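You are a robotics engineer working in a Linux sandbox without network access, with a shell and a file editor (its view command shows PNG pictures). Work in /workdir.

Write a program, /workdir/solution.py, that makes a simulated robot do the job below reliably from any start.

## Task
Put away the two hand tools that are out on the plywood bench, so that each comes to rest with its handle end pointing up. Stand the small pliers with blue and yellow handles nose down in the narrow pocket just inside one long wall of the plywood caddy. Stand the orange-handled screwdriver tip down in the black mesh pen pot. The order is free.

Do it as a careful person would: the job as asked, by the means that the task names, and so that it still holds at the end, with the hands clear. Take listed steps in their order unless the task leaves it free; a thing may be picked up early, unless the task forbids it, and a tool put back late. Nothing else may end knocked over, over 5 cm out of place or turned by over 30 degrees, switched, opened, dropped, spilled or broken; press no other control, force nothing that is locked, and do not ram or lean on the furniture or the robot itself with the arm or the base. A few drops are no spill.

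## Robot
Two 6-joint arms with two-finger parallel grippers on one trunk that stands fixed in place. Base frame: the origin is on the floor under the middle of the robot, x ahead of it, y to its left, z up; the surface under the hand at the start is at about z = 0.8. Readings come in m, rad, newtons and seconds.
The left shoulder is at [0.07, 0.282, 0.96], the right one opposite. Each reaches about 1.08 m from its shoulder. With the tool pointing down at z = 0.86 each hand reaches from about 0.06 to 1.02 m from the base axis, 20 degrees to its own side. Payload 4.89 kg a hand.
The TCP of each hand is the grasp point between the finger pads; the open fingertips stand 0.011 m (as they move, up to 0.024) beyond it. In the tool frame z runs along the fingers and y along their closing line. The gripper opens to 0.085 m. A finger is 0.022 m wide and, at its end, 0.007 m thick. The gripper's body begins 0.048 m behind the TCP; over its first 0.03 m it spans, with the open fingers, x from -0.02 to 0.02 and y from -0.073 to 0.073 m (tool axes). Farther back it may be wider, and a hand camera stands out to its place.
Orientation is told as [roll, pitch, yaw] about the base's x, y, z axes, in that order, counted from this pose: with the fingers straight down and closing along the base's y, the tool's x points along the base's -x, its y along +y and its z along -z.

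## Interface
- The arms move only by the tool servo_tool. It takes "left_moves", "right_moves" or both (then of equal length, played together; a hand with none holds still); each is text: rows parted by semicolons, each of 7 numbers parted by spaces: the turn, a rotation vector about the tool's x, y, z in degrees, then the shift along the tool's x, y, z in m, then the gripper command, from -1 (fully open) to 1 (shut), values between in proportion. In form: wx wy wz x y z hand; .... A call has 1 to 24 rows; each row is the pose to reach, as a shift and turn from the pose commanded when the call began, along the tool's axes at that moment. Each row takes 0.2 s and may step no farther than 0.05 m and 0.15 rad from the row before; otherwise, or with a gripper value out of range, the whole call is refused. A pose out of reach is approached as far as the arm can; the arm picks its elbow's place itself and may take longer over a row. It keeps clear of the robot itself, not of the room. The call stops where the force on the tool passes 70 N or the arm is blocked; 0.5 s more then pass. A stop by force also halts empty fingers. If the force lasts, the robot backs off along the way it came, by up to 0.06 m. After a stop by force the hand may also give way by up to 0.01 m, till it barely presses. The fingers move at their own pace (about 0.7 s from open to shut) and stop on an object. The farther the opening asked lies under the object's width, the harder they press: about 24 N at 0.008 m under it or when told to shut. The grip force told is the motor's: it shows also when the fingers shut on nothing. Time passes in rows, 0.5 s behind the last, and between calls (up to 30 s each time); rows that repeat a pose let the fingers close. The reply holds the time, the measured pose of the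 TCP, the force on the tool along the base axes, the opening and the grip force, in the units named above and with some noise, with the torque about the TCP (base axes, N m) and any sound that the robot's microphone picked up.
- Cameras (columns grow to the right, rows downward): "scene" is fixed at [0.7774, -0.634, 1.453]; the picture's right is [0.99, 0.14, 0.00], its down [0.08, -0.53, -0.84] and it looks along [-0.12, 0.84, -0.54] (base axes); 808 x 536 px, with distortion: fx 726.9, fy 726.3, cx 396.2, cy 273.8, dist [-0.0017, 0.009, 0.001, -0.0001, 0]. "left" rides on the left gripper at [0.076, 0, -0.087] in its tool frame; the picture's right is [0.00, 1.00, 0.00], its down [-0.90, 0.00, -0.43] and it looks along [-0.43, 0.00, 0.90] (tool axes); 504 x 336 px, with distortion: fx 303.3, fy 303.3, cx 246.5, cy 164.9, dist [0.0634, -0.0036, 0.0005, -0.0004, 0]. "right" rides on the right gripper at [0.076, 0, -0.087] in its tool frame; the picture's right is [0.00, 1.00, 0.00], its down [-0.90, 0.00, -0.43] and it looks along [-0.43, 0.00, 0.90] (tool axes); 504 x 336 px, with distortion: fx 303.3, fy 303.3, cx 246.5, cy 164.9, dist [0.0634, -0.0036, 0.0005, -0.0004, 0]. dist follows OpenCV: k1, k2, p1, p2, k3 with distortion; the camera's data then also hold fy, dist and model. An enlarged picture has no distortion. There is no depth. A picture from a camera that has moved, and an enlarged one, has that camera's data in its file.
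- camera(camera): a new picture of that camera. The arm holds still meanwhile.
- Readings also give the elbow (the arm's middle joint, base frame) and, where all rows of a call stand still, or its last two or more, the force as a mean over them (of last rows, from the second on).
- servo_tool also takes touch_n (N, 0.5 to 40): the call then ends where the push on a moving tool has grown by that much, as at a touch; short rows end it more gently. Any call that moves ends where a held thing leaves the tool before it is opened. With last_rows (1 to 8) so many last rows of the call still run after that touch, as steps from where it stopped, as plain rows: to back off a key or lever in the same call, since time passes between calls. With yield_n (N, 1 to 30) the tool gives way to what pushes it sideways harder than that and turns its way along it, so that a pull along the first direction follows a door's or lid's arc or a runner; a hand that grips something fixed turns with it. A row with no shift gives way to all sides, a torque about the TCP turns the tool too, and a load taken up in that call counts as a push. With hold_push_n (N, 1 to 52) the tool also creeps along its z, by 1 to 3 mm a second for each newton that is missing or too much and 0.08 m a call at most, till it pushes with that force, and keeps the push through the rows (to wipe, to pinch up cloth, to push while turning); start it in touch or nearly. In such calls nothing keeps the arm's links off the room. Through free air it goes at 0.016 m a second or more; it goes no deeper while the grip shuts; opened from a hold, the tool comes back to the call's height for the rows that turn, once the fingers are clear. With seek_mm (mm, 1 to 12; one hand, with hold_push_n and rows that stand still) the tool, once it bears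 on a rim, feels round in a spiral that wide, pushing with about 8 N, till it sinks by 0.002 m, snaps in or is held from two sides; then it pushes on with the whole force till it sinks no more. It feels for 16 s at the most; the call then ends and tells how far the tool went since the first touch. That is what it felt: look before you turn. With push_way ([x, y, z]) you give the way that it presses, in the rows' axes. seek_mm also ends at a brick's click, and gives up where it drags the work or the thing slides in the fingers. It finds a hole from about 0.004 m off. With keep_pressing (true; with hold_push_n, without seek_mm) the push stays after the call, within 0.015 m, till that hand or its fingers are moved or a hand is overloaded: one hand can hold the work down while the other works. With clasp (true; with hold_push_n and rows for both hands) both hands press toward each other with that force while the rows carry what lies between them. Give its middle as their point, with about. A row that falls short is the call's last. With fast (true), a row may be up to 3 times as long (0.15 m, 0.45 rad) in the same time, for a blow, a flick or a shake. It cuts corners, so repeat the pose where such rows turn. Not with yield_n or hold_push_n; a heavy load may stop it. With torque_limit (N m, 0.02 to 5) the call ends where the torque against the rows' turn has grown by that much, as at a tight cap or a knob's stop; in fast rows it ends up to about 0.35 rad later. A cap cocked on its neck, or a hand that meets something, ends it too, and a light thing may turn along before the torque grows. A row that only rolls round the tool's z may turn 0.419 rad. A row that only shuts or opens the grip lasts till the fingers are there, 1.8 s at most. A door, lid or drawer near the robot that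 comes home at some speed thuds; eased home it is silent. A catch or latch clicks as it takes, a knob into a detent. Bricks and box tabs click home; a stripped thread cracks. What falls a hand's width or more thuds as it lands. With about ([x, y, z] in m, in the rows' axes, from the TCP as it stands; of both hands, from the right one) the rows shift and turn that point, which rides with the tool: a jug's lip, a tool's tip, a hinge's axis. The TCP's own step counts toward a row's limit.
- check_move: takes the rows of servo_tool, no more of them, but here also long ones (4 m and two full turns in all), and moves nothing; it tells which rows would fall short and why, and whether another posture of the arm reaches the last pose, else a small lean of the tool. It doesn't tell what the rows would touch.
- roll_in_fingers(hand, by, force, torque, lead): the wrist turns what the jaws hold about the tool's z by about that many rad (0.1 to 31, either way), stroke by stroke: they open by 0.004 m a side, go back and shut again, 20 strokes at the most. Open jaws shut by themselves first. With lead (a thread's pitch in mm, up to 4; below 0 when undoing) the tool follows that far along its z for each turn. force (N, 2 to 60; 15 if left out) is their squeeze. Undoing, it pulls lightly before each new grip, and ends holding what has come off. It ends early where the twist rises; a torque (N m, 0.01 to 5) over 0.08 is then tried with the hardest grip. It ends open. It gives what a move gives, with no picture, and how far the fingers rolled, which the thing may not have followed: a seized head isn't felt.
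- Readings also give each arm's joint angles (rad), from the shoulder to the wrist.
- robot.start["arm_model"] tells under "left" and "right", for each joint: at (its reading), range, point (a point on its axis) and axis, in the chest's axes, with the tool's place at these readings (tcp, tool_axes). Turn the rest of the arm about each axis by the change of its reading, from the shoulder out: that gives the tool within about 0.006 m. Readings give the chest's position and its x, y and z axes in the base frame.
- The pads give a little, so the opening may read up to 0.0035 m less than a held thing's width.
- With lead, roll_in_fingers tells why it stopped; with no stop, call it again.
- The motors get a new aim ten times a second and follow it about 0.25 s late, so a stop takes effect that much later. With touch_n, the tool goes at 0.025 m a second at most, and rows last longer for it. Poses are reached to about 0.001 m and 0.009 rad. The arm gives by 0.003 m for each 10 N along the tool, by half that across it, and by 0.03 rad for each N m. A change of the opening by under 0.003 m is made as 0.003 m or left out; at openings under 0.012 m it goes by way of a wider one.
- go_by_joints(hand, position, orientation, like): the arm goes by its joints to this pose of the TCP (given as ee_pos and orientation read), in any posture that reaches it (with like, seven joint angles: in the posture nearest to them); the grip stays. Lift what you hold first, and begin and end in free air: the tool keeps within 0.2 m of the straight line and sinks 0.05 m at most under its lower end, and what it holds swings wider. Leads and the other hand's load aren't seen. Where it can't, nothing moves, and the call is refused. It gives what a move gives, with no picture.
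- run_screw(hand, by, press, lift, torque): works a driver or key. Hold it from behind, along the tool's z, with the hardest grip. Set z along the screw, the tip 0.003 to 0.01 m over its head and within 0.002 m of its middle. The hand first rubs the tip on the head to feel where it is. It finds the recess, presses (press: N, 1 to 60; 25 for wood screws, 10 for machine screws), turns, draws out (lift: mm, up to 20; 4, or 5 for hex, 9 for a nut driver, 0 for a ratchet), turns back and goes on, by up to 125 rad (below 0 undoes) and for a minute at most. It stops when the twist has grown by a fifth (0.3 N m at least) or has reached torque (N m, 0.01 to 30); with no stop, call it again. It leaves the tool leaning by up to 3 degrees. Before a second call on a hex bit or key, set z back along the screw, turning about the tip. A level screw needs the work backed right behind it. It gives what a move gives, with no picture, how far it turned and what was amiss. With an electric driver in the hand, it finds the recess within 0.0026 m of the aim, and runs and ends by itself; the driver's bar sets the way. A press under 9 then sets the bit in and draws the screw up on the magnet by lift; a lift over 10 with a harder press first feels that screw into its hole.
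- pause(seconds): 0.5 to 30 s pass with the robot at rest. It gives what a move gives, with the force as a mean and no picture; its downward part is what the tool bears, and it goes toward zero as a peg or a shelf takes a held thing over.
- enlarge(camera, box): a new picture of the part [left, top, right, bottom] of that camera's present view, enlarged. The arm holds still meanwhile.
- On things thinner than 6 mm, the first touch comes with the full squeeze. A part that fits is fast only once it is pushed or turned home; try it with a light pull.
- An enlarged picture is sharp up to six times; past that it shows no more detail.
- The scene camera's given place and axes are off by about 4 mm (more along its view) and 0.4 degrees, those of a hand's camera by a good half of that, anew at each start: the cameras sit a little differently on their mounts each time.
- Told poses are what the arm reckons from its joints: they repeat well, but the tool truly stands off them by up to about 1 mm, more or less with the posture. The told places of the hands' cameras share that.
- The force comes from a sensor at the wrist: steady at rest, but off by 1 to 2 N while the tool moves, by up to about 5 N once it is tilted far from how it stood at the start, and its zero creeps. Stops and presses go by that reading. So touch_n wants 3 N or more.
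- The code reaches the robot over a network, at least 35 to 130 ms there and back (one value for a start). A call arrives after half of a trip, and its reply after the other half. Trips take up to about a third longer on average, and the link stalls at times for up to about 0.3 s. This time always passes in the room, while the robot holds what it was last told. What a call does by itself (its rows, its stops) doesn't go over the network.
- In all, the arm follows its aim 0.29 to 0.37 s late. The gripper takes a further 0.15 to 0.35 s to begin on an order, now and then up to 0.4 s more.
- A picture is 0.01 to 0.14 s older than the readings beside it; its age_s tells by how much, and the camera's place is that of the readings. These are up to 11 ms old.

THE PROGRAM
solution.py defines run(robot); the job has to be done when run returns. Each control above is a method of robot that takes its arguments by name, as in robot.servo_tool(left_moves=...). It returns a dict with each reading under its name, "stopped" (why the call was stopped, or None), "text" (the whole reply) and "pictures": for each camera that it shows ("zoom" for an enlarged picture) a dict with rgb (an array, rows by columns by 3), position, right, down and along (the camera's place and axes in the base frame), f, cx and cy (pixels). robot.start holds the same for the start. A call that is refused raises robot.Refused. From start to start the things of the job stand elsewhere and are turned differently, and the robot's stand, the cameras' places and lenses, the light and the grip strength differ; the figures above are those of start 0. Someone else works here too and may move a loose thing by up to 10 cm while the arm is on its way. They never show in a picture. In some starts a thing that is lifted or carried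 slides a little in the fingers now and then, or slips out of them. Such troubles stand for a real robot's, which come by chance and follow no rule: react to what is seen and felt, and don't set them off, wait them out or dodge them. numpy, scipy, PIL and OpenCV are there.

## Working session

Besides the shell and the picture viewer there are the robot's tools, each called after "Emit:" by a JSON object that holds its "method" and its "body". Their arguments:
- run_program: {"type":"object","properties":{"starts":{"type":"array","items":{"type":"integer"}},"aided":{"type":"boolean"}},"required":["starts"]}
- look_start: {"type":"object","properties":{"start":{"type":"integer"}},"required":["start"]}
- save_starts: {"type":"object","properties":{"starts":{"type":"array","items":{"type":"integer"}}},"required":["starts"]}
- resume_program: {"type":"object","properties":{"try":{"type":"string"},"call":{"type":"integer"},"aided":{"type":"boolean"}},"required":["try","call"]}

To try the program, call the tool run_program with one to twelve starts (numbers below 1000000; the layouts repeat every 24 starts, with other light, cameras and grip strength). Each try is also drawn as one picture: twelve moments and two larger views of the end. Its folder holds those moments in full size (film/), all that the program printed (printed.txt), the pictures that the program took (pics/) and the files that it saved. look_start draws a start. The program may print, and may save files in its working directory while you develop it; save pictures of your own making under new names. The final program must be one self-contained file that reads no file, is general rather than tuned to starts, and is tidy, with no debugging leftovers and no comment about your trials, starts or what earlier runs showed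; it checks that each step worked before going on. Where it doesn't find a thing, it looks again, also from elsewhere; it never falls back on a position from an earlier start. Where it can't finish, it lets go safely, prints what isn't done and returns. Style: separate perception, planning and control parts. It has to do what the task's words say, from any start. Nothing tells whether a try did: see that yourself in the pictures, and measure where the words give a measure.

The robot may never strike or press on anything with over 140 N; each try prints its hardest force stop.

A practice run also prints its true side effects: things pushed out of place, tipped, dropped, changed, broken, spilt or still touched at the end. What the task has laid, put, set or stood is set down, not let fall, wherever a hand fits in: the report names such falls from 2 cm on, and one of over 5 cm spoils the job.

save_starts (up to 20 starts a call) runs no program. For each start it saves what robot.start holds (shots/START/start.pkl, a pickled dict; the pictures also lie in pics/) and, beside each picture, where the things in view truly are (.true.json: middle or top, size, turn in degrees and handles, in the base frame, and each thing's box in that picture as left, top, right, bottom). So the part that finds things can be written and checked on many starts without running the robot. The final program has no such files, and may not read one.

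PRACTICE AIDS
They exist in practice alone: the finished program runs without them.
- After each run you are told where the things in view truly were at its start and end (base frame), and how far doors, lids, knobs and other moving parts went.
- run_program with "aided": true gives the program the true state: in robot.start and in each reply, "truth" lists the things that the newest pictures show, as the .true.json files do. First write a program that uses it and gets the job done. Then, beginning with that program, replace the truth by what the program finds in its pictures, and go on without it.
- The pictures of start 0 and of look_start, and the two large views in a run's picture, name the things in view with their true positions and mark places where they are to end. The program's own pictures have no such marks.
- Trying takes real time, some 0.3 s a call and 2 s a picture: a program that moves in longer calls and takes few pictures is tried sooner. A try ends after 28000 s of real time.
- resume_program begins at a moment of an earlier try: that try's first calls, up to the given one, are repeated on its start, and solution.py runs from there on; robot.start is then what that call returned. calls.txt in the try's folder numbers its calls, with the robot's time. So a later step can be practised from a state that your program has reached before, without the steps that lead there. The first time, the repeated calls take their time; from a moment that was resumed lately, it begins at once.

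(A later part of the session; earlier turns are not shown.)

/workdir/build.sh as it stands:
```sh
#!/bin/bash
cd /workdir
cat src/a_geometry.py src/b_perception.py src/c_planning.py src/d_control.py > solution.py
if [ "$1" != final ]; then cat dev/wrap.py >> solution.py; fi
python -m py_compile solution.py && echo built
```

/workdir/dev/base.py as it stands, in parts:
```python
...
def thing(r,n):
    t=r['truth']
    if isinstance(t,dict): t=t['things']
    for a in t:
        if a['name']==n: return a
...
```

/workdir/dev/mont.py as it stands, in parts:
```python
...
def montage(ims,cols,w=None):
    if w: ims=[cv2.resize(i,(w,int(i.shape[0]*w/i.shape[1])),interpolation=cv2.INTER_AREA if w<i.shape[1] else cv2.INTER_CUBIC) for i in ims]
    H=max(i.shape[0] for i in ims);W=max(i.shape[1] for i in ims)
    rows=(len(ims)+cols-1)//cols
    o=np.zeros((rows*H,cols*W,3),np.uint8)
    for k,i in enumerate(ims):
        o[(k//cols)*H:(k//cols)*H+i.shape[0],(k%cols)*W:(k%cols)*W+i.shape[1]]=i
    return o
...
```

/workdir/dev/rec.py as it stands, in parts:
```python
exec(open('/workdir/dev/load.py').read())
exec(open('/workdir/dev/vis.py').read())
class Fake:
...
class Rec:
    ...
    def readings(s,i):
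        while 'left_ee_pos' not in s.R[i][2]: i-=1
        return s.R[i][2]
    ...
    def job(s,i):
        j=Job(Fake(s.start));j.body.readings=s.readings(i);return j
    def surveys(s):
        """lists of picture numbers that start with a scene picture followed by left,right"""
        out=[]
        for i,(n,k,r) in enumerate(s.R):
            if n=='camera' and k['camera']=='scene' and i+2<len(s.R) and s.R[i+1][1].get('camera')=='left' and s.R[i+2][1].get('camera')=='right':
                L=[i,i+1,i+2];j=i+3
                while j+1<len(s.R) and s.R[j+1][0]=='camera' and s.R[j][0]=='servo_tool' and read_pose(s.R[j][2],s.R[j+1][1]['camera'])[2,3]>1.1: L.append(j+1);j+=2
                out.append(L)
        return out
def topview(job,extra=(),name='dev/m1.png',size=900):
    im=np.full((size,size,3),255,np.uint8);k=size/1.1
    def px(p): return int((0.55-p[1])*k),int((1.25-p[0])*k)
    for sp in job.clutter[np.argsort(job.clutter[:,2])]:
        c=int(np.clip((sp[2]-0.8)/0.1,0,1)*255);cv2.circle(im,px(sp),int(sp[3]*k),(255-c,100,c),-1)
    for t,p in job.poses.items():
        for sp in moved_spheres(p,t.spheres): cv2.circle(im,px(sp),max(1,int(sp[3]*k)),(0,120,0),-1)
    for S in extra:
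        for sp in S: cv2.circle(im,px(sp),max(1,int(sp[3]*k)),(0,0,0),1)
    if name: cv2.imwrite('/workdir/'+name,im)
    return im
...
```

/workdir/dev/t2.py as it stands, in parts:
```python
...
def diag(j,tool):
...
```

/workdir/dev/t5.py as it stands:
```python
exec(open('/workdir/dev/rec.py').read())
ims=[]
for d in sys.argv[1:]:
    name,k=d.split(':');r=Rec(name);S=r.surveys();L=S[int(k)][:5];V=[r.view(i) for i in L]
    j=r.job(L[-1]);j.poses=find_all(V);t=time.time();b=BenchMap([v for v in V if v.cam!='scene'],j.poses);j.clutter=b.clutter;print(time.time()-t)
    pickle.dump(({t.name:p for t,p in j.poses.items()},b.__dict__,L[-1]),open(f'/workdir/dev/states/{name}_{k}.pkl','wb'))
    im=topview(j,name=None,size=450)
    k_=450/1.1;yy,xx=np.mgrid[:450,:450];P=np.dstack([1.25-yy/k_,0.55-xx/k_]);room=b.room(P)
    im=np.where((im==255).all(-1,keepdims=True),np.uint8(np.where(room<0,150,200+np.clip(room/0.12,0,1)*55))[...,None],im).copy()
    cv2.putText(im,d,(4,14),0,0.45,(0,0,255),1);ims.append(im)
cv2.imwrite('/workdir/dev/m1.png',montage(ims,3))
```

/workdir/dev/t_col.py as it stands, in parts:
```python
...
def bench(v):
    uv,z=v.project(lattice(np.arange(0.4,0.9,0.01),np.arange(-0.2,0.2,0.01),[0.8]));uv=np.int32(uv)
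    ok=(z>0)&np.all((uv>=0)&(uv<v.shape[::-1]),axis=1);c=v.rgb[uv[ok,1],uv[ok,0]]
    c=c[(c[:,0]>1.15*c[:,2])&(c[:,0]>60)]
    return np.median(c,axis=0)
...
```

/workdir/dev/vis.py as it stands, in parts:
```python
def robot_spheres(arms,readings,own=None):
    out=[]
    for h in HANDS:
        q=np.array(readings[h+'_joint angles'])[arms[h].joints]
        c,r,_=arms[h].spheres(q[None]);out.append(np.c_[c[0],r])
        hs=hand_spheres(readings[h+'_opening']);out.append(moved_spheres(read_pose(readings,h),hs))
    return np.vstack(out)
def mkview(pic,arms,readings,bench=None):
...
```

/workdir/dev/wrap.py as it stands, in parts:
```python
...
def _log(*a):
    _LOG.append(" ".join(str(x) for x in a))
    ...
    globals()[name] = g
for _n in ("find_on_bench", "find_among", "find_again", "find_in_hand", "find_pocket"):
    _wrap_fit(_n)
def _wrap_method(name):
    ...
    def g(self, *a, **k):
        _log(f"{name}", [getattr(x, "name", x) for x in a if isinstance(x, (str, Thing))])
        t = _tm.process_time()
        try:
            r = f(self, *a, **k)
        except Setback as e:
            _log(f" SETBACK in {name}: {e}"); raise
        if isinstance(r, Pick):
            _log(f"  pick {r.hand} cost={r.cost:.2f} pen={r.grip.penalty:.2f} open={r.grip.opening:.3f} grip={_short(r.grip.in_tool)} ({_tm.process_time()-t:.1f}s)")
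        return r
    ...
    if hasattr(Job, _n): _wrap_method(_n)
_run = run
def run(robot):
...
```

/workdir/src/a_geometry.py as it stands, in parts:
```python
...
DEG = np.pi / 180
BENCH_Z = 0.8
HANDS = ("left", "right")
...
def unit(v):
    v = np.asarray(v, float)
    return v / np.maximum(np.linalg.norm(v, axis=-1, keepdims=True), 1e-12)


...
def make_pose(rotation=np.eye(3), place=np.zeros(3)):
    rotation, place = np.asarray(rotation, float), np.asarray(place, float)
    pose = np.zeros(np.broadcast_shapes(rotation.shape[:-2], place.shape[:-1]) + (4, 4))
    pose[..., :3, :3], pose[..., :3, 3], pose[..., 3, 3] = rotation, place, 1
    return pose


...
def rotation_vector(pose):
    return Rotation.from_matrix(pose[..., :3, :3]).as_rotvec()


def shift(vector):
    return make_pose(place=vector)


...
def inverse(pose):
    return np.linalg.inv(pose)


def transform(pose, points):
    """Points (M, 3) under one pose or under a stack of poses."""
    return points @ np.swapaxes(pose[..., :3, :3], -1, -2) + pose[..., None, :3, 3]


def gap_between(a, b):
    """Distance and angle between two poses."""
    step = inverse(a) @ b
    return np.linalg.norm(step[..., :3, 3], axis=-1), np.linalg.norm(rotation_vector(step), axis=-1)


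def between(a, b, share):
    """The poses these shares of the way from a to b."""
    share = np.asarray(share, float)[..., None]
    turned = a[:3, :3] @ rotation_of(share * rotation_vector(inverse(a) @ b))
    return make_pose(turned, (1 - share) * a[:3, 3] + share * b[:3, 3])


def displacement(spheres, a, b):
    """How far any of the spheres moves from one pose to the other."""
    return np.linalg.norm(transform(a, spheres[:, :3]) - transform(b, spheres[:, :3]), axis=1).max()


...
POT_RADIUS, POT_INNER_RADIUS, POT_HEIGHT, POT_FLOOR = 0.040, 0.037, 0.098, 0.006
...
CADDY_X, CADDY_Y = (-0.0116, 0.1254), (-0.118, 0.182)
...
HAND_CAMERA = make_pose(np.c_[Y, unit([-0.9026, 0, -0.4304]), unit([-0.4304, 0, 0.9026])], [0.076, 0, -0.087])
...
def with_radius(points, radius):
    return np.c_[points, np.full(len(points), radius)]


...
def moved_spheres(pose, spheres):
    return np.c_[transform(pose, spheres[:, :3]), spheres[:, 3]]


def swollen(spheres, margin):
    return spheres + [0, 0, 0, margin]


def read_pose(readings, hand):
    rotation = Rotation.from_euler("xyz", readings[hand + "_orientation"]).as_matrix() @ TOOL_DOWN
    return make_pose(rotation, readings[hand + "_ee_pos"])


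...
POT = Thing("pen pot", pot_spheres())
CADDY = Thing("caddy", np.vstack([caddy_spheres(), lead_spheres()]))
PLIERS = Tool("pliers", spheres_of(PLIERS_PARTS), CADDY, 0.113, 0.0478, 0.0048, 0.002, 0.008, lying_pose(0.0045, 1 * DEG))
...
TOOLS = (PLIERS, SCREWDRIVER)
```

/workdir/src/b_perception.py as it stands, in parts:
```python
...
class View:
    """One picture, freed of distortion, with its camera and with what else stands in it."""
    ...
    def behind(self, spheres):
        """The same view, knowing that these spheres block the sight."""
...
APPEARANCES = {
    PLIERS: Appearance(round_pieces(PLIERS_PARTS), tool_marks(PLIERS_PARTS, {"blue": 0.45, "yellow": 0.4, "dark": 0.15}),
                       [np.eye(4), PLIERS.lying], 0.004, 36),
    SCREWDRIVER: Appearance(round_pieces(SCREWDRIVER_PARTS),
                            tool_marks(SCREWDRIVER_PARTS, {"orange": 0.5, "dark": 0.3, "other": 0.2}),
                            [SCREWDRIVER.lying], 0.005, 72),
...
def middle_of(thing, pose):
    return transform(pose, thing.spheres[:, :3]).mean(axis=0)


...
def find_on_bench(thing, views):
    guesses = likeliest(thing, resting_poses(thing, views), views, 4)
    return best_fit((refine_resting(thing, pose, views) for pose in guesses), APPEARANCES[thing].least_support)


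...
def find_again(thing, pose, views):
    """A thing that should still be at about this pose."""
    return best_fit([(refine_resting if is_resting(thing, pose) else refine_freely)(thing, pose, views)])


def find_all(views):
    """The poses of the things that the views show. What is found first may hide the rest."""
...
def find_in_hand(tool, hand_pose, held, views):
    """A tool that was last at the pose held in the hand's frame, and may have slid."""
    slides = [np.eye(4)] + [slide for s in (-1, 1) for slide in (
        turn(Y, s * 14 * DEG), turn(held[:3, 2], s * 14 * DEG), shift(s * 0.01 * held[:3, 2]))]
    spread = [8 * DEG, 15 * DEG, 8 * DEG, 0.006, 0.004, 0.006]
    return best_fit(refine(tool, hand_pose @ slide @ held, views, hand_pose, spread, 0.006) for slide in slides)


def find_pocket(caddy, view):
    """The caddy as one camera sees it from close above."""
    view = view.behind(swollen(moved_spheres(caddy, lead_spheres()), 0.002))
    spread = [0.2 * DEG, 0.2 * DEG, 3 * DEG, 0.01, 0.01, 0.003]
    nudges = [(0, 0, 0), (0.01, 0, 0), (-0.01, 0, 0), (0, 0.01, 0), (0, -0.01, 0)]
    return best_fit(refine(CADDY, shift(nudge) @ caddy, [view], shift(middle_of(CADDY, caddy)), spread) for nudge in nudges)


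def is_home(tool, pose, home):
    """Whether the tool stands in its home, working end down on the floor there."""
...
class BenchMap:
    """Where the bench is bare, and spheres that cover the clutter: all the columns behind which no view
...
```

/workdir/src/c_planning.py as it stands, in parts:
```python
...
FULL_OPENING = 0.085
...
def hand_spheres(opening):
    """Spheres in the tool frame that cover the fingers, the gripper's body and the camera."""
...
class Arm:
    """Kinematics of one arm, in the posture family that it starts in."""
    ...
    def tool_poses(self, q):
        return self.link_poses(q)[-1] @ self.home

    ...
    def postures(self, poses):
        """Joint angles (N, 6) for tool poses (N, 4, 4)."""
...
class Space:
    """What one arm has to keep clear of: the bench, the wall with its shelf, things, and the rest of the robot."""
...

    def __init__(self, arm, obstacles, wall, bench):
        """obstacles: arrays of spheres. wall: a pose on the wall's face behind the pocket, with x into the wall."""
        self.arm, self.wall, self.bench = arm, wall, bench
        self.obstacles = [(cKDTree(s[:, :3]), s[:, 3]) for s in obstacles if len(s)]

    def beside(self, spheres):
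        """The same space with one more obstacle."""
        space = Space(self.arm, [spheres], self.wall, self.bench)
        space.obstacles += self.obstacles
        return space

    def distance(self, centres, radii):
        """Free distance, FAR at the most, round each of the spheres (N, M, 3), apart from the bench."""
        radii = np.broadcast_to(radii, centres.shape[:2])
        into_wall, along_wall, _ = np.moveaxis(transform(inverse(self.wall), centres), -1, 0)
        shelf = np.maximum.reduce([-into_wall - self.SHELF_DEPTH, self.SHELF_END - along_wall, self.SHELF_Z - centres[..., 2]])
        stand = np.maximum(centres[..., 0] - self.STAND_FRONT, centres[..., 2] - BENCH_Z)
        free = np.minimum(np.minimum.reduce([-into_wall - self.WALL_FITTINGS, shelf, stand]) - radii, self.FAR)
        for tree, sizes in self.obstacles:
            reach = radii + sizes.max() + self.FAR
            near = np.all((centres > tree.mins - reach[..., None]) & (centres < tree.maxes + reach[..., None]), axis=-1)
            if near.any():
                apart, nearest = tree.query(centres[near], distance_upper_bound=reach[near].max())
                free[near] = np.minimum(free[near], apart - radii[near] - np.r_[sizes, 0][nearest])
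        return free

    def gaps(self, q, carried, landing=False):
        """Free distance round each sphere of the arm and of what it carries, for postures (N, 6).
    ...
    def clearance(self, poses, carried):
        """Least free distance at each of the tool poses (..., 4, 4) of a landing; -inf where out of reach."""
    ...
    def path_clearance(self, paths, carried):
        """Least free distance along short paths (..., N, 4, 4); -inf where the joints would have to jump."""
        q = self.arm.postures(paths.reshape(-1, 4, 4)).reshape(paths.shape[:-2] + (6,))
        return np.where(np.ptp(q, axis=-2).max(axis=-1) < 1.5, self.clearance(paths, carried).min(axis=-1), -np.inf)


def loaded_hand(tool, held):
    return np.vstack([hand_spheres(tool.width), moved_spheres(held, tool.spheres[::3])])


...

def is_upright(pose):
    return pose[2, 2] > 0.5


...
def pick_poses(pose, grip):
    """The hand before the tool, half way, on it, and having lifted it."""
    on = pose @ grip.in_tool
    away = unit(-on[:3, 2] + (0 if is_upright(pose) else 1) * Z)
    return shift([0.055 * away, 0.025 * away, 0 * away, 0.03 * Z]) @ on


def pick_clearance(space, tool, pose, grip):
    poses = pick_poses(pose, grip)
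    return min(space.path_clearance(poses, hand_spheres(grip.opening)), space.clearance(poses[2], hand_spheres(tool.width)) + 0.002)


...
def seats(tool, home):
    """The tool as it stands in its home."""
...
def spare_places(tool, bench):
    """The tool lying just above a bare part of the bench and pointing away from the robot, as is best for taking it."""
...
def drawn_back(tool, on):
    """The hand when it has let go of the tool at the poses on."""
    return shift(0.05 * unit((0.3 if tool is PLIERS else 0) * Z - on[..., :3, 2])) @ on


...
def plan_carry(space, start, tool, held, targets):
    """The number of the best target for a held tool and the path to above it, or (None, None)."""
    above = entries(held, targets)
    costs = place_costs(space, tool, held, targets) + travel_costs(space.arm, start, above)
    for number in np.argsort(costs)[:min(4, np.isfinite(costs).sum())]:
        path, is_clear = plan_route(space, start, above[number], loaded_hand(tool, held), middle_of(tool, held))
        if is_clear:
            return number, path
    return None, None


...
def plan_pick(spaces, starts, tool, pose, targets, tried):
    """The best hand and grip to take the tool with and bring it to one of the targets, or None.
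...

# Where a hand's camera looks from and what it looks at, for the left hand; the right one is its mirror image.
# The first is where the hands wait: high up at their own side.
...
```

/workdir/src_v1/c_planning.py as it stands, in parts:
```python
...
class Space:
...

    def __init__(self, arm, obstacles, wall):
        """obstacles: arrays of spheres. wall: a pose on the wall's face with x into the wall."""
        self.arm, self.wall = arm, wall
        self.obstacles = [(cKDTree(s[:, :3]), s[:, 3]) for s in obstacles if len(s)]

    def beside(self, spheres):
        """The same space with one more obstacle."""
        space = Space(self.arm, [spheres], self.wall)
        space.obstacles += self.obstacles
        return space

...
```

```bash
cd /workdir && python - <<'E'
p='src/c_planning.py';s=open(p).read()
j=s.index("# Where a hand's camera looks from")
s=s[:j]+'''# For the left hand: where its camera stands, what it looks at, and about which way its picture's rows grow.
# The right hand is its mirror image. The first is where the hands wait: high up at their own side.
VIEWPOINTS = [((0.36, 0.42, 1.25), (0.75, 0.0, 0.85), Z), ((0.58, 0.24, 1.22), (0.76, 0.06, 0.8), X + Z),
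              ((0.45, 0.3, 1.25), (0.52, 0.14, 0.8), X + Z)]


def viewing_pose(arm, viewpoint):
    place, point, rows = np.array(viewpoint) * [1, np.sign(arm.points[0, 1]), 1]
    ahead = unit(point - place)
    right = unit(np.cross(rows, ahead))
    return make_pose(np.c_[right, np.cross(ahead, right), ahead], place) @ inverse(HAND_CAMERA)
'''
open(p,'w').write(s)
E
cat > src/d_control.py <<'E'


# ======================================================================================
# Control
# ======================================================================================

class Setback(Exception):
    """A step did not work out; the job goes on from a fresh look at the bench."""


class Body:
    """The robot's readings, moves and pictures."""

    ROWS, SETTLING_ROWS = 22, 2

    def __init__(self, robot):
        self.robot, self.readings = robot, robot.start
        self.arms = {hand: Arm(robot.start, hand) for hand in HANDS}
        self.asked_opening = dict.fromkeys(HANDS, FULL_OPENING)
        self.bench_colours = {}

    def pose(self, hand):
        return read_pose(self.readings, hand)

    def opening(self, hand):
        return self.readings[hand + "_opening"]

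    def is_holding(self, hand):
        return self.asked_opening[hand] == 0 and self.opening(hand) > 0.004

    def spheres(self, hand):
        arm = self.arms[hand]
        q = np.array(self.readings[hand + "_joint angles"])[None, arm.joints]
        centres, radii, _ = arm.spheres(q, hand_spheres(self.opening(hand)))
        return np.c_[centres[0], radii]

    def view(self, camera):
        view = View(self.robot.camera(camera=camera)["pictures"][camera], self.bench_colours.get(camera))
        self.bench_colours[camera] = view.bench_colour
        return view.behind(np.vstack([self.spheres(hand) for hand in HANDS]))

    def send(self, hand, poses, **options):
        """One call that takes the hand through the poses. Returns why it was stopped, if it was."""
        steps = inverse(self.pose(hand)) @ poses
        rows = np.c_[rotation_vector(steps) / DEG, steps[:, :3, 3],
                     np.full(len(steps), 1 - 2 * self.asked_opening[hand] / FULL_OPENING)]
        text = ";".join(" ".join(f"{value:.5f}" for value in row) for row in rows)
        try:
            self.readings = self.robot.servo_tool(**{hand + "_moves": text}, **options)
        except self.robot.Refused as refusal:
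            raise Setback(f"the {hand} hand's move was refused: {refusal}") from refusal
        return self.readings["stopped"]

    def follow(self, hand, path, step=0.03, **options):
        """Take the hand along a path, by at most step a row. Returns why it was stopped, if it was."""
        path = np.concatenate([self.pose(hand)[None], path])
        distance, angle = gap_between(path[:-1], path[1:])
        progress = np.r_[0, np.cumsum(np.maximum(distance / step, angle / min(0.12, 12 * step)) + 1e-6)]
        poses = []
        for goal in np.linspace(0, progress[-1], int(np.ceil(progress[-1])) + 1)[1:]:
            i = min(np.searchsorted(progress, goal, "right"), len(path) - 1)
            poses.append(between(path[i - 1], path[i], (goal - progress[i - 1]) / (progress[i] - progress[i - 1])))
        for first in range(0, len(poses), self.ROWS):
            rows = poses[first:first + self.ROWS]
            stopped = self.send(hand, np.array(rows + rows[-1:] * self.SETTLING_ROWS), **options)
            if stopped:
                return stopped
            distance, angle = gap_between(self.pose(hand), rows[-1])
            if distance > 0.008 or angle > 0.05:
                return "it fell short of its goal"
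        return None

    def move(self, hand, path, step=0.03, **options):
        """Like follow, for a move that has to get through."""
        stopped = self.follow(hand, path, step, **options)
        if stopped:
            raise Setback(f"the {hand} hand's move ended early: {stopped}")

    def set_opening(self, hand, opening):
        self.asked_opening[hand] = opening
        self.send(hand, self.pose(hand)[None])


class Job:
    """Puts the tools away, looking before and after each step."""

    ROUNDS, ATTEMPTS = 20, 8

    def __init__(self, robot):
        self.body = Body(robot)
        self.poses = {}
        self.bench, self.wall = None, shift(2 * X)
        self.carried = {}       # hand: (tool, its pose in the hand's frame)
        self.tried = {tool: [] for tool in TOOLS}

    def space(self, hand, without=None):
        obstacles = [moved_spheres(pose, thing.spheres) for thing, pose in self.poses.items() if thing is not without]
        obstacles += [swollen(self.body.spheres(other), 0.02) for other in HANDS if other != hand]
        return Space(self.body.arms[hand], obstacles + ([self.bench.clutter] if self.bench else []), self.wall, self.bench)

    def is_done(self, tool):
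        return tool in self.poses and tool.home in self.poses and is_home(tool, self.poses[tool], self.poses[tool.home])

    # Looking round

    def take_up(self, hand, viewpoint):
        """Bring an empty hand to a viewpoint and open it; by feel, where the way is not known to be clear."""
        body = self.body
        start, goal = body.pose(hand), viewing_pose(body.arms[hand], viewpoint)
        if max(gap_between(start, goal)) > 0.02:
            path, is_clear = plan_route(self.space(hand), start, goal, hand_spheres(body.opening(hand)))
            body.move(hand, path, **({} if is_clear else {"touch_n": 6}))
        if body.asked_opening[hand] < FULL_OPENING:
            body.set_opening(hand, FULL_OPENING)

    def look_from(self, viewpoint):
        for hand in HANDS:
            self.take_up(hand, viewpoint)
        return [self.body.view(hand) for hand in HANDS]

    def survey(self):
        """Find the tools, their homes and the clutter, from more viewpoints while one of them is missing."""
        views = self.look_from(VIEWPOINTS[0])
        scene = self.body.view("scene")
        for viewpoint in VIEWPOINTS[1:]:
            views += self.look_from(viewpoint)
            self.poses = find_all(views + [scene])
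            if len(self.poses) == len(APPEARANCES):
                break
        if CADDY in self.poses:
            self.wall = self.poses[CADDY] @ shift(CADDY_X[1] * X)
        self.bench = BenchMap(views, self.poses)
        for hand in HANDS:
            self.take_up(hand, VIEWPOINTS[0])

    # Taking a tool

    def choose_pick(self, tool, targets):
        spaces, starts = {hand: self.space(hand, tool) for hand in HANDS}, {hand: self.body.pose(hand) for hand in HANDS}
        return plan_pick(spaces, starts, tool, self.poses[tool], targets, self.tried[tool])

    def take(self, tool, pick):
        """Go before the tool, look at it closely, grip it and lift it."""
        hand, grip, body = pick.hand, pick.grip, self.body
        self.tried[tool].append(pick)
        body.set_opening(hand, grip.opening)
        body.move(hand, pick.route)
        fit = find_again(tool, pick.pose, [body.view(hand)])
        if fit is None or displacement(tool.spheres, pick.pose, fit.pose) > 0.025:
            raise Setback(f"the {tool.name} is not where it was seen before")
        self.poses[tool] = fit.pose
        if pick_clearance(self.space(hand, tool), tool, fit.pose, grip) < -0.004:
            raise Setback(f"too little room round the {tool.name}")
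        before, _, on, _ = pick_poses(fit.pose, grip)
        body.move(hand, [before], 0.01)
        stopped = body.follow(hand, [on], 0.004, touch_n=5)
        if gap_between(body.pose(hand), on)[0] > (0.006 if is_upright(fit.pose) else tool.depth):
            raise Setback(f"the hand did not get to the {tool.name}: {stopped}")
        self.carried[hand] = tool, inverse(body.pose(hand)) @ fit.pose
        body.set_opening(hand, 0)
        if abs(body.opening(hand) - tool.width) > 0.005:
            body.set_opening(hand, grip.opening)
            raise Setback(f"the fingers did not close on the handle of the {tool.name}")
        del self.poses[tool]
        self.lift(hand)
        self.look_at_load(hand, [body.view(hand)])

    def lift(self, hand):
        """Upward, and along the load if it stands, until it hangs free."""
        tool, held = self.carried[hand]
        pose = self.body.pose(hand) @ held
        poses = shift(np.arange(0.03, 0.16, 0.01)[:, None] * unit(Z + is_upright(pose) * pose[:3, 2])) @ self.body.pose(hand)
        free = self.space(hand).clearance(poses, loaded_hand(tool, held))
        in_pot = POT in self.poses and np.linalg.norm(pose[:2, 3] - self.poses[POT][:2, 3]) < POT_RADIUS
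        is_out = (poses @ held)[:, 2, 3] > BENCH_Z + in_pot * (POT_HEIGHT + 0.01)
        self.body.move(hand, poses[[np.argmax((free > 0.001) & is_out)]], 0.01)

    # Putting it in

    def look_at_load(self, hand, views):
        tool, held = self.carried[hand]
        fit = find_in_hand(tool, self.body.pose(hand), held, views) if self.body.is_holding(hand) else None
        if fit is None:
            raise Setback(f"the {tool.name} is no longer held as it was gripped")
        self.carried[hand] = tool, inverse(self.body.pose(hand)) @ fit.pose
        return fit.pose

    def look_before_lowering(self, hand):
        """Update where the load and its home are. Returns the load's pose.

        The pocket leaves the pliers only 2 mm a side, so one camera measures both and its own error cancels.
        """
        tool, _ = self.carried[hand]
        views = [self.body.view(camera) for camera in ([hand] if tool is PLIERS else [*HANDS, "scene"])]
        pose = self.look_at_load(hand, views)
        views = [view.behind(moved_spheres(pose, tool.spheres)) for view in views]
        if tool is PLIERS:
            fit = find_pocket(self.poses[CADDY], views[0])
        else:
            fit = find_again(POT, self.poses[POT], views) or find_on_bench(POT, views)
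        if fit is None:
            raise Setback(f"the {tool.home.name} is not in sight")
        self.poses[tool.home] = fit.pose
        return pose

    def carry(self, hand, targets):
        """Bring the load above the best of the targets. Returns that one's number."""
        tool, held = self.carried[hand]
        number, path = plan_carry(self.space(hand), self.body.pose(hand), tool, held, targets)
        if path is None:
            raise Setback(f"no clear way to carry the {tool.name}")
        self.body.move(hand, path)
        return number

    def insert(self, hand):
        """Line the load up above its home and lower it in stages until it stands on the floor there."""
        body, (tool, _) = self.body, self.carried[hand]
        stage, number = 0, self.carry(hand, seats(tool, self.poses[tool.home]))
        for _ in range(14):
            pose = self.look_before_lowering(hand)
            targets = seats(tool, self.poses[tool.home])
            seat, heights = targets.poses[number], targets.heights
            goal, height = seat @ inverse(self.carried[hand][1]), pose[2, 3] - seat[2, 3]
            error = displacement(tool.spheres, pose, shift(height * Z) @ seat)
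            if error > 0.03 or self.space(hand).path_clearance(np.array([body.pose(hand), goal]), hand_spheres(tool.width)) < -0.002:
                if stage:
                    self.lift(hand)
                stage, number = 0, self.carry(hand, targets)
                continue
            stage += error < tool.play * (2 - stage)
            touched = body.follow(hand, shift(np.outer([height, heights[stage]], Z)) @ goal, 0.0015 if stage == 2 else 0.005, touch_n=3.5)
            if not body.is_holding(hand):
                raise Setback(f"the {tool.name} left the fingers")
            left_to_go = body.pose(hand)[2, 3] - goal[2, 3]
            if left_to_go < -heights[2]:
                return
            if touched:
                stage = int(left_to_go < heights[1])
                body.move(hand, [shift(0.008 * Z) @ body.pose(hand)], 0.005)
        raise Setback(f"the {tool.name} would not go into the {tool.home.name}")

    def release(self, hand):
        """Open a little and draw back."""
        tool, held = self.carried.pop(hand)
        self.poses[tool] = self.body.pose(hand) @ held
        self.body.set_opening(hand, max(self.body.opening(hand), tool.width) + tool.release)
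        self.body.move(hand, [drawn_back(tool, self.body.pose(hand))], 0.01)

    def lay_down(self, hand):
        """Lower the load onto a bare part of the bench, or else where it is, and let go."""
        tool, _ = self.carried[hand]
        try:
            self.carry(hand, spare_places(tool, self.bench))
        except Setback as setback:
            print(setback)
        if self.body.is_holding(hand):
            pose = self.body.pose(hand)
            self.body.follow(hand, [shift((BENCH_Z - pose[2, 3]) * Z) @ pose], 0.003, touch_n=3.5)
            self.release(hand)

    # The whole job

    def advance(self, tools):
        """Put away the first tool for which there is a way, or else lay it down where it is easier to take."""
        for tool in tools:
            if tool not in self.poses or tool.home not in self.poses:
                continue
            if pick := self.choose_pick(tool, seats(tool, self.poses[tool.home])):
                self.take(tool, pick)
                self.insert(pick.hand)
                return self.release(pick.hand)
            if pick := self.choose_pick(tool, spare_places(tool, self.bench)):
                self.take(tool, pick)
                return self.lay_down(pick.hand)
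        raise Stalemate

    def recover(self):
        """Leave both hands empty and out from among the things."""
        for hand in HANDS:
            self.body.set_opening(hand, self.body.asked_opening[hand])
            if self.body.is_holding(hand):
                with contextlib.suppress(Setback):
                    self.lift(hand)
                self.lay_down(hand)
            self.carried.pop(hand, None)
            pose = self.body.pose(hand)
            if pose[2, 3] < BENCH_Z + 0.13:
                self.body.follow(hand, [shift(0.05 * unit(Z - pose[:3, 2])) @ pose], 0.01)

    def do(self):
        """Work until both tools are seen in their homes or nothing more can be done. Returns the tools seen there."""
        done, stalemates = [], 0
        for rounds_left in reversed(range(self.ROUNDS)):
            try:
                self.survey()
                done = [tool for tool in TOOLS if self.is_done(tool)]
                tools = [tool for tool in TOOLS if tool not in done and len(self.tried[tool]) < self.ATTEMPTS]
                if not tools or not rounds_left or stalemates == 2:
                    break
                self.advance(tools)
            except Stalemate:
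                stalemates += 1
            except Setback as setback:
                print(setback)
                with contextlib.suppress(Setback):
                    self.recover()
        return done


def run(robot):
    done = Job(robot).do()
    for tool in TOOLS:
        print(f"{'Done' if tool in done else 'NOT done'}: the {tool.name} in the {tool.home.name}.")
E
python - <<'E'
p='/workdir/src/d_control.py';s=open(p).read()
s=s.replace('''        """Put away the first tool for which there is a way, or else lay it down where it is easier to take."""''','''        """Put away the first tool that can be taken, or lay it down where it is easier to take if no grip
        serves for that. Returns whether one could be taken."""''')
s=s.replace('''                return self.release(pick.hand)
''','''                self.release(pick.hand)
                return True
''').replace('''                return self.lay_down(pick.hand)
        raise Stalemate
''','''                self.lay_down(pick.hand)
                return True
        return False
''')
s=s.replace('''                self.advance(tools)
            except Stalemate:
                stalemates += 1
''','''                idle_rounds += not self.advance(tools)
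''').replace("done, stalemates = [], 0","done, idle_rounds = [], 0").replace("stalemates == 2","idle_rounds == 2")
open(p,'w').write(s)
p='/workdir/dev/wrap.py';s=open(p).read()
s=s.replace('("find_on_bench", "find_among", "find_again", "find_in_hand", "find_pocket")','("find_on_bench", "find_tool", "find_again", "find_in_hand", "find_pocket")')
s=s.replace('''        if isinstance(r, Pick):''','''        if name == "choose_pick" and r is None: _log(f"  no pick ({_tm.process_time()-t:.1f}s)")
        if name == "carry": _log(f"  carried to {r} ({_tm.process_time()-t:.1f}s)")
        if isinstance(r, Pick):''')
s=s.replace('''_run = run''','''_plan_route = plan_route
def plan_route(space, a, b, carried, load=None):
    t = _tm.process_time(); path, ok = _plan_route(space, a, b, carried, load)
    if not ok or load is not None:
        _log(f"  route clear={ok} gap={space.gaps(space.arm.postures(path), carried).min():.3f} q0={space.arm.postures(path[:1])[0].round(2)} q1={space.arm.postures(path[-1:])[0].round(2)} ({_tm.process_time()-t:.1f}s)")
    return path, ok
_run = run''')
open(p,'w').write(s)
p='/workdir/dev/vis.py';s=open(p).read()
s=s.replace('''        c,r,_=arms[h].spheres(q[None]);out.append(np.c_[c[0],r])
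        hs=hand_spheres(readings[h+'_opening']);out.append(moved_spheres(read_pose(readings,h),hs))
''','''        c,r,_=arms[h].spheres(q[None],hand_spheres(readings[h+'_opening']));out.append(np.c_[c[0],r])
''')
open(p,'w').write(s)
p='/workdir/dev/rec.py';s=open(p).read()
i=s.index("    def surveys(s):");j=s.index("def topview")
s=s[:i]+'''    def surveys(s):
        """lists of picture numbers of the surveys"""
        out=[];cam=lambda i:s.R[i][1].get('camera') if 0<=i<len(s.R) else None
        park=viewing_pose(s.arms['left'],VIEWPOINTS[0])
        for i in range(len(s.R)):
            if cam(i)=='scene' and all(abs(abs(s.readings(i)[h+'_ee_pos'][1])-park[1,3])<0.01 and s.readings(i)[h+'_ee_pos'][2]>1.19 for h in HANDS):
                L=[i,i-2,i-1] if cam(i-1)=='right' else [i]
                for j in range(i+1,len(s.R)):
                    if cam(j)=='scene' or (cam(j) and read_pose(s.readings(j),cam(j))[2,3]<1.1) or len(L)==7: break
                    if cam(j) and len(L)>=5 and s.readings(j)[cam(j)+'_ee_pos'][2]>1.19: break
                    if cam(j): L.append(j)
                out.append(L)
        return out
'''+s[j:]
s=s.replace("job.clutter[np.argsort(job.clutter[:,2])]","job.bench.clutter[np.argsort(job.bench.clutter[:,2])]")
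open(p,'w').write(s)
E
sed -i 's/j.clutter=b.clutter/j.bench=b/' dev/t5.py
cat > dev/t6.py <<'E'
exec(open('/workdir/dev/rec.py').read())
TH={t.name:t for t in APPEARANCES}
def getjob(key):
    name=key.rsplit('_',1)[0];r=Rec(name);P,b,i=pickle.load(open(f'/workdir/dev/states/{key}.pkl','rb'))
    j=r.job(r.surveys()[0][0]);j.poses={TH[n]:p for n,p in P.items()};j.bench=BenchMap.__new__(BenchMap);j.bench.__dict__=b
    j.wall=j.poses[CADDY]@shift(CADDY_X[1]*X);return j
def describe(j,tool,ims=None):
    t=time.time();tg=seats(tool,j.poses[tool.home]);kind='direct';p=j.choose_pick(tool,tg)
    if p is None: tg=spare_places(tool,j.bench);kind='spare ';p=j.choose_pick(tool,tg)
    if p is None: print('  ',tool.name,'NONE');return None
    t1=time.time()-t;G=p.grip.in_tool;held=inverse(G);sp=j.space(p.hand,tool);lifted=pick_poses(p.pose,p.grip)[-1]
    t=time.time();n,path=plan_carry(sp,lifted,tool,held,tg);t2=time.time()-t
    o=f"   {tool.name[:6]} {kind} {p.hand:5s} slant {np.arccos(-G[2,2])/DEG:3.0f} top {int(G[2,0]>0)} z {G[2,3]:.3f} op {p.grip.opening:.3f} cost {p.cost:.1f} free {pick_clearance(sp,tool,p.pose,p.grip)*1000:.0f} ({t1:.1f}s)"
    if path is None: print(o,'NO CARRY');return False
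    q=sp.arm.postures(path);m=transform(path,middle_of(tool,held)[None])[:,0]
    t=time.time();on=tg.poses[n]@G;back,ok=plan_route(sp.beside(moved_spheres(tg.poses[n],tool.spheres)),drawn_back(tool,on),viewing_pose(sp.arm,VIEWPOINTS[0]),hand_spheres(tool.width+tool.release))
    print(o,f"carry n={n} gap {sp.gaps(q,loaded_hand(tool,held)).min()*1000:.0f} q6 {q[0,5]:.2f}->{q[-1,5]:.2f} q3 {q[-1,2]:.2f} zmax {m[:,2].max():.2f} len {np.linalg.norm(np.diff(m,axis=0),axis=1).sum():.2f}/{np.linalg.norm(m[0]-m[-1]):.2f} ({t2:.1f}s) back {ok} ({time.time()-t:.1f}s)",flush=True)
    if ims is not None: ims.append(topview(j,[with_radius(m[::3],0.002)]+[moved_spheres(P@held,tool.spheres[::3]) for P in path[::28]],None,400))
    return True
if __name__=='__main__':
    ims=[]
    for key in sys.argv[1:]:
        j=getjob(key);print(key)
        for tool in TOOLS: describe(j,tool,ims)
    cv2.imwrite('/workdir/dev/m1.png',montage(ims,4))
E
./build.sh; python dev/t6.py $(ls dev/states | sed 's/.pkl//')
```

```text
built
009_start24_0
   pliers direct left  slant  42 top 1 z 0.103 op 0.073 cost 2.6 free 30 (0.9s) carry n=0 gap 13 q6 -2.95->-2.89 q3 0.91 zmax 0.98 len 0.34/0.18 (0.3s) back True (0.1s)
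   screwd direct left  slant  65 top 1 z 0.161 op 0.058 cost 1.6 free 29 (1.7s) carry n=16 gap 18 q6 -3.02->-2.71 q3 0.86 zmax 1.02 len 0.53/0.39 (0.4s) back True (0.1s)
009_start25_-1
   pliers spare  right slant  90 top 1 z 0.090 op 0.073 cost 2.4 free 14 (0.8s) carry n=4 gap 19 q6 1.22->1.23 q3 0.79 zmax 0.85 len 0.45/0.34 (0.2s) back True (0.0s)
   screwd direct left  slant  85 top 1 z 0.141 op 0.058 cost 3.4 free 10 (0.9s) carry n=16 gap 9 q6 -1.72->-2.86 q3 1.33 zmax 1.02 len 0.50/0.35 (0.3s) back True (0.1s)
009_start29_-1
   pliers direct left  slant  60 top 1 z 0.101 op 0.073 cost 1.4 free 25 (0.7s) carry n=0 gap 13 q6 -2.73->-2.87 q3 0.55 zmax 0.98 len 0.57/0.52 (0.1s) back True (0.1s)
   screwd direct right slant  95 top 1 z 0.154 op 0.058 cost 3.1 free 22 (1.0s) carry n=13 gap 10 q6 -2.20->-3.03 q3 0.94 zmax 1.02 len 0.48/0.27 (0.3s) back True (0.1s)
009_start39_-1
   pliers direct left  slant  55 top 1 z 0.103 op 0.073 cost 2.3 free 26 (0.6s) carry n=0 gap 13 q6 0.08->-2.86 q3 1.16 zmax 1.00 len 0.46/0.34 (0.3s) back True (0.1s)
   screwd direct left  slant  65 top 1 z 0.146 op 0.058 cost 1.7 free 13 (1.5s) carry n=11 gap 17 q6 1.74->2.77 q3 1.17 zmax 1.02 len 0.38/0.30 (0.2s) back True (0.1s)
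009_start43_0
   pliers direct right slant  46 top 1 z 0.103 op 0.073 cost 3.3 free 27 (1.0s) carry n=0 gap 13 q6 -1.77->-2.86 q3 0.30 zmax 0.99 len 0.41/0.30 (0.3s) back True (0.0s)
   screwd direct left  slant  65 top 1 z 0.161 op 0.058 cost 1.1 free 28 (1.7s) carry n=17 gap 26 q6 -1.72->-2.68 q3 1.01 zmax 1.02 len 0.38/0.26 (0.2s) back True (0.1s)
009_start45_-1
   pliers spare  right slant  60 top 1 z 0.101 op 0.073 cost 0.8 free 25 (1.0s) carry n=10 gap 29 q6 -2.42->-0.54 q3 1.46 zmax 0.85 len 0.24/0.23 (0.1s) back True (0.0s)
   screwd direct right slant  65 top 1 z 0.160 op 0.058 cost 0.9 free 30 (8.1s) carry n=14 gap 0 q6 -2.84->-2.75 q3 1.17 zmax 1.08 len 0.70/0.09 (0.2s) back True (0.1s)
```

View /workdir/dev/m1.png

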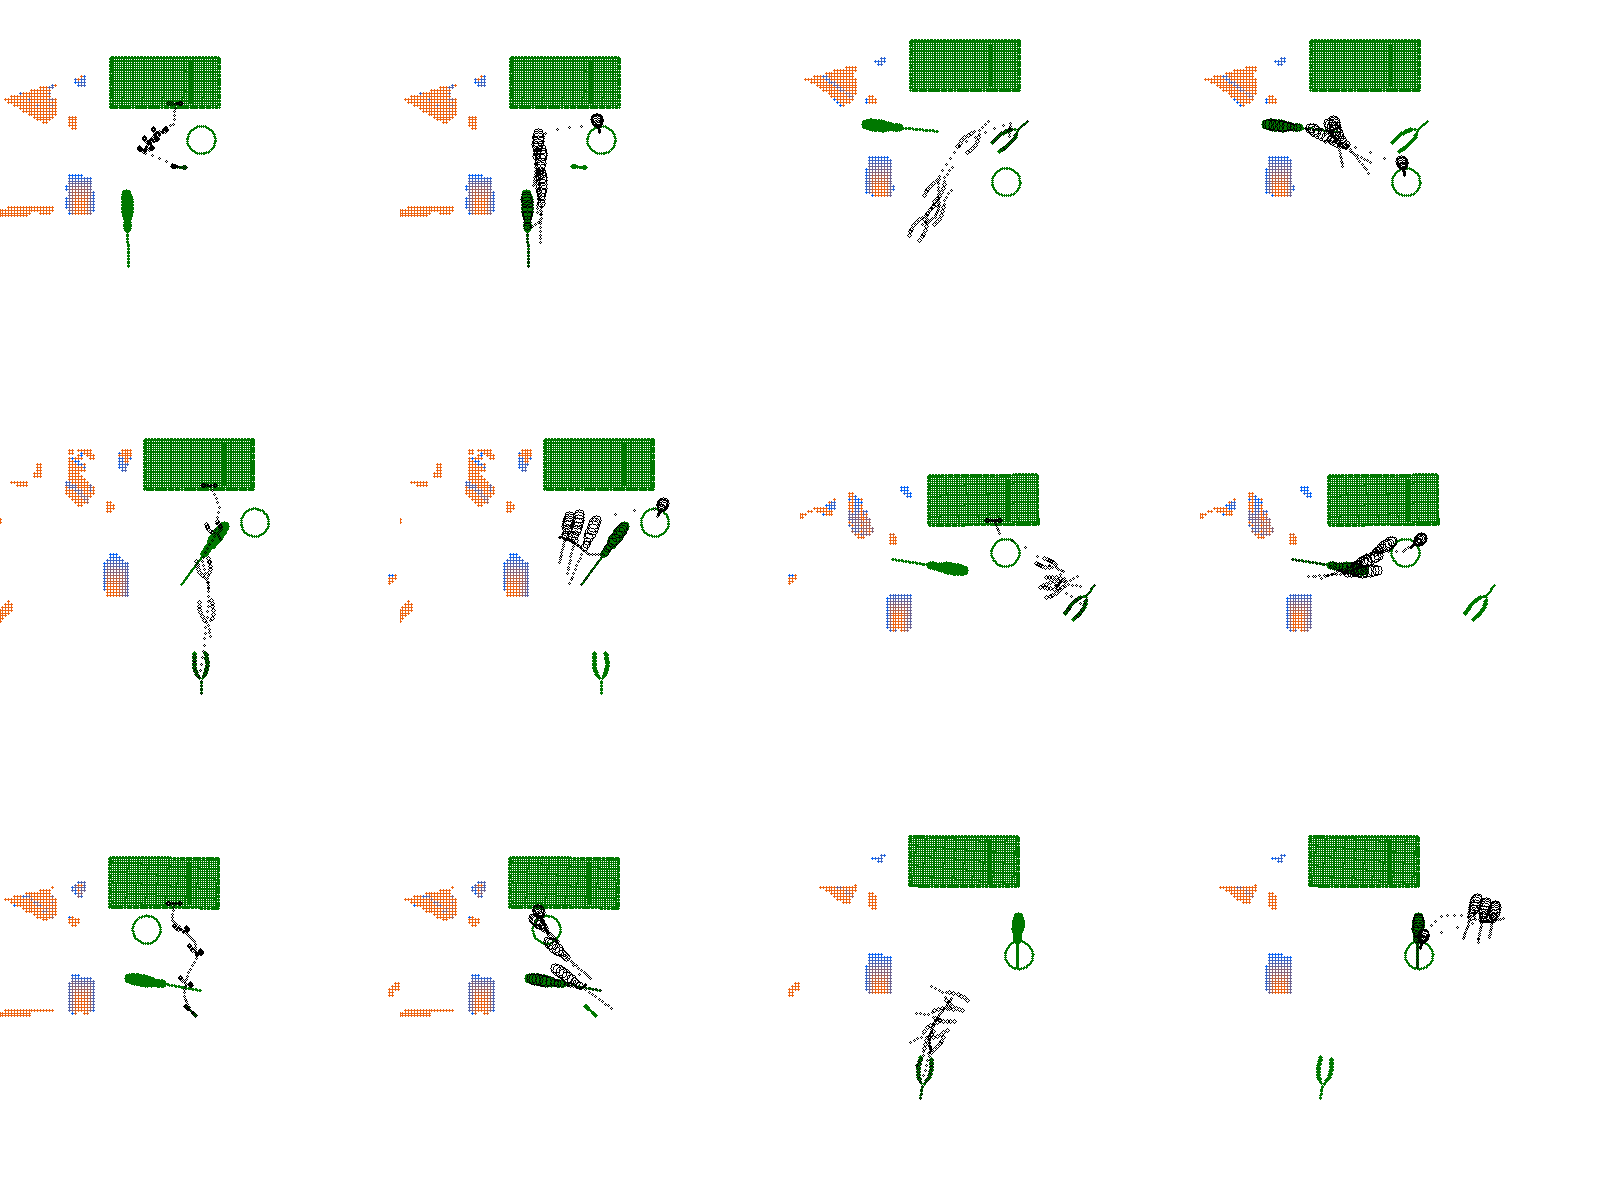

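```bash
cd /workdir && python - <<'E'
p='src/c_planning.py';s=open(p).read()
i=s.index("def plan_route(");j=s.index("def is_upright")
s=s[:i]+'''def plan_route(space, a, b, carried):
    """A path of tool poses from a to b, and whether it is clear: a line of postures, bent away from the obstacles."""
    arm, knots, levers = space.arm, 8, [0.7, 0.7, 0.5, 0.3, 0.3, 0.15]
    ends = arm.postures(np.array([a, b]))
    low, high = np.tile(arm.limits.T + [[0.02], [-0.02]], knots - 2)
    coarse, fine = (np.maximum(1 - np.abs(np.linspace(0, knots - 1, count)[:, None] - np.arange(knots)), 0) for count in (43, 127))
    strides = np.kron(np.diff(np.eye(knots), axis=0), np.diag(levers))

    def corners(inner):
        return np.vstack([ends[0], inner.reshape(-1, 6), ends[1]])

    def closeness(q):
        return 8 * np.linalg.norm(np.maximum(space.FAR - space.gaps(q, carried), 0), axis=1)

    def residuals(inner):
        return np.r_[closeness(coarse @ corners(inner)), strides @ corners(inner).ravel()]

    def slopes(inner):
        nudged = closeness((coarse @ corners(inner) + 1e-3 * np.eye(7, 6)[:, None]).reshape(-1, 6)).reshape(7, -1)
        rates = np.einsum("jn,nk->nkj", (nudged[:6] - nudged[6]) / 1e-3, coarse[:, 1:-1])
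        return np.vstack([rates.reshape(len(coarse), -1), strides[:, 6:-6]])

    best, least, share = None, np.inf, np.linspace(0, 1, knots)[1:-1, None]
    line = arm.tool_poses((1 - share) * ends[0] + share * ends[1])
    for rise in (0.06, 0.14, 0.22):
        guess = np.clip(arm.postures(shift(rise * np.sqrt(np.sin(np.pi * share)) * Z) @ line).ravel(), low + 1e-3, high - 1e-3)
        q = fine @ corners(least_squares(residuals, guess, slopes, (low, high), ftol=0.002, max_nfev=30).x)
        path, free = arm.tool_poses(q), space.gaps(q, carried).min(axis=1)
        gone = np.r_[0, np.cumsum(gap_between(path[:-1], path[1:])[0])]
        needed = np.minimum(np.minimum(free[0] + 0.15 * gone, free[-1] + 0.15 * (gone[-1] - gone)) - 0.003, 0.012)
        if np.max(needed - free) < least:
            best, least = path, np.max(needed - free)
        if least <= 0:
            break
    return best, least <= 0


'''+s[j:]
s=s.replace("def __init__(self, arm, obstacles, wall, bench):","def __init__(self, arm, obstacles, wall):").replace("self.arm, self.wall, self.bench = arm, wall, bench","self.arm, self.wall = arm, wall").replace("Space(self.arm, [spheres], self.wall, self.bench)","Space(self.arm, [spheres], self.wall)")
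s=s.replace("loaded_hand(tool, held), middle_of(tool, held))","loaded_hand(tool, held))")
open(p,'w').write(s)
p='src/d_control.py';s=open(p).read()
s=s.replace("self.wall, self.bench)","self.wall)")
open(p,'w').write(s)
p='dev/wrap.py';s=open(p).read()
s=s.replace("def plan_route(space, a, b, carried, load=None):","def plan_route(space, a, b, carried):").replace("_plan_route(space, a, b, carried, load)","_plan_route(space, a, b, carried)").replace("load is not None","len(carried) > 65")
open(p,'w').write(s)
E
./build.sh; python dev/t6.py $(ls dev/states | sed 's/.pkl//')
```

```text
built
009_start24_0
   pliers direct left  slant  42 top 1 z 0.103 op 0.073 cost 2.6 free 30 (0.9s) carry n=0 gap 13 q6 -2.95->-2.89 q3 0.91 zmax 1.04 len 0.32/0.18 (0.2s) back True (0.1s)
   screwd direct left  slant  65 top 1 z 0.161 op 0.058 cost 1.6 free 29 (1.8s) carry n=16 gap 26 q6 -3.02->-2.71 q3 0.86 zmax 1.03 len 0.44/0.39 (0.2s) back True (0.1s)
009_start25_-1
   pliers spare  right slant  90 top 1 z 0.090 op 0.073 cost 2.4 free 14 (0.8s) carry n=4 gap 19 q6 1.22->1.23 q3 0.79 zmax 0.91 len 0.48/0.34 (0.2s) back True (0.1s)
   screwd direct left  slant  85 top 1 z 0.141 op 0.058 cost 3.4 free 10 (1.0s) carry n=16 gap 16 q6 -1.72->-2.86 q3 1.33 zmax 1.05 len 0.44/0.35 (0.1s) back True (0.1s)
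009_start29_-1
   pliers direct left  slant  60 top 1 z 0.101 op 0.073 cost 1.4 free 25 (0.8s) carry n=0 gap 13 q6 -2.73->-2.87 q3 0.55 zmax 1.03 len 0.64/0.52 (0.3s) back True (0.1s)
   screwd direct right slant  95 top 1 z 0.154 op 0.058 cost 3.1 free 22 (1.1s) carry n=13 gap 26 q6 -2.20->-3.03 q3 0.94 zmax 1.04 len 0.34/0.27 (0.2s) back True (0.1s)
009_start39_-1
   pliers direct left  slant  55 top 1 z 0.103 op 0.073 cost 2.3 free 26 (0.8s) carry n=0 gap 13 q6 0.08->-2.86 q3 1.16 zmax 1.03 len 0.51/0.34 (0.2s) back True (0.1s)
   screwd direct left  slant  65 top 1 z 0.146 op 0.058 cost 1.7 free 13 (2.0s) carry n=11 gap 17 q6 1.74->2.77 q3 1.17 zmax 1.03 len 0.34/0.30 (0.1s) back True (0.1s)
009_start43_0
   pliers direct right slant  46 top 1 z 0.103 op 0.073 cost 3.3 free 27 (1.0s) carry n=0 gap 13 q6 -1.77->-2.86 q3 0.30 zmax 1.03 len 0.41/0.30 (0.1s) back True (0.1s)
   screwd direct left  slant  65 top 1 z 0.161 op 0.058 cost 1.1 free 28 (1.8s) carry n=17 gap 26 q6 -1.72->-2.68 q3 1.01 zmax 1.03 len 0.29/0.26 (0.2s) back True (0.1s)
009_start45_-1
   pliers spare  right slant  60 top 1 z 0.101 op 0.073 cost 0.8 free 25 (1.2s) carry n=10 gap 29 q6 -2.42->-0.54 q3 1.46 zmax 0.85 len 0.24/0.23 (0.1s) back True (0.1s)
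   screwd direct right slant  65 top 1 z 0.160 op 0.058 cost 0.9 free 30 (7.6s) carry n=14 gap 0 q6 -2.84->-2.75 q3 1.17 zmax 1.13 len 0.35/0.09 (0.3s) back True (0.1s)
```

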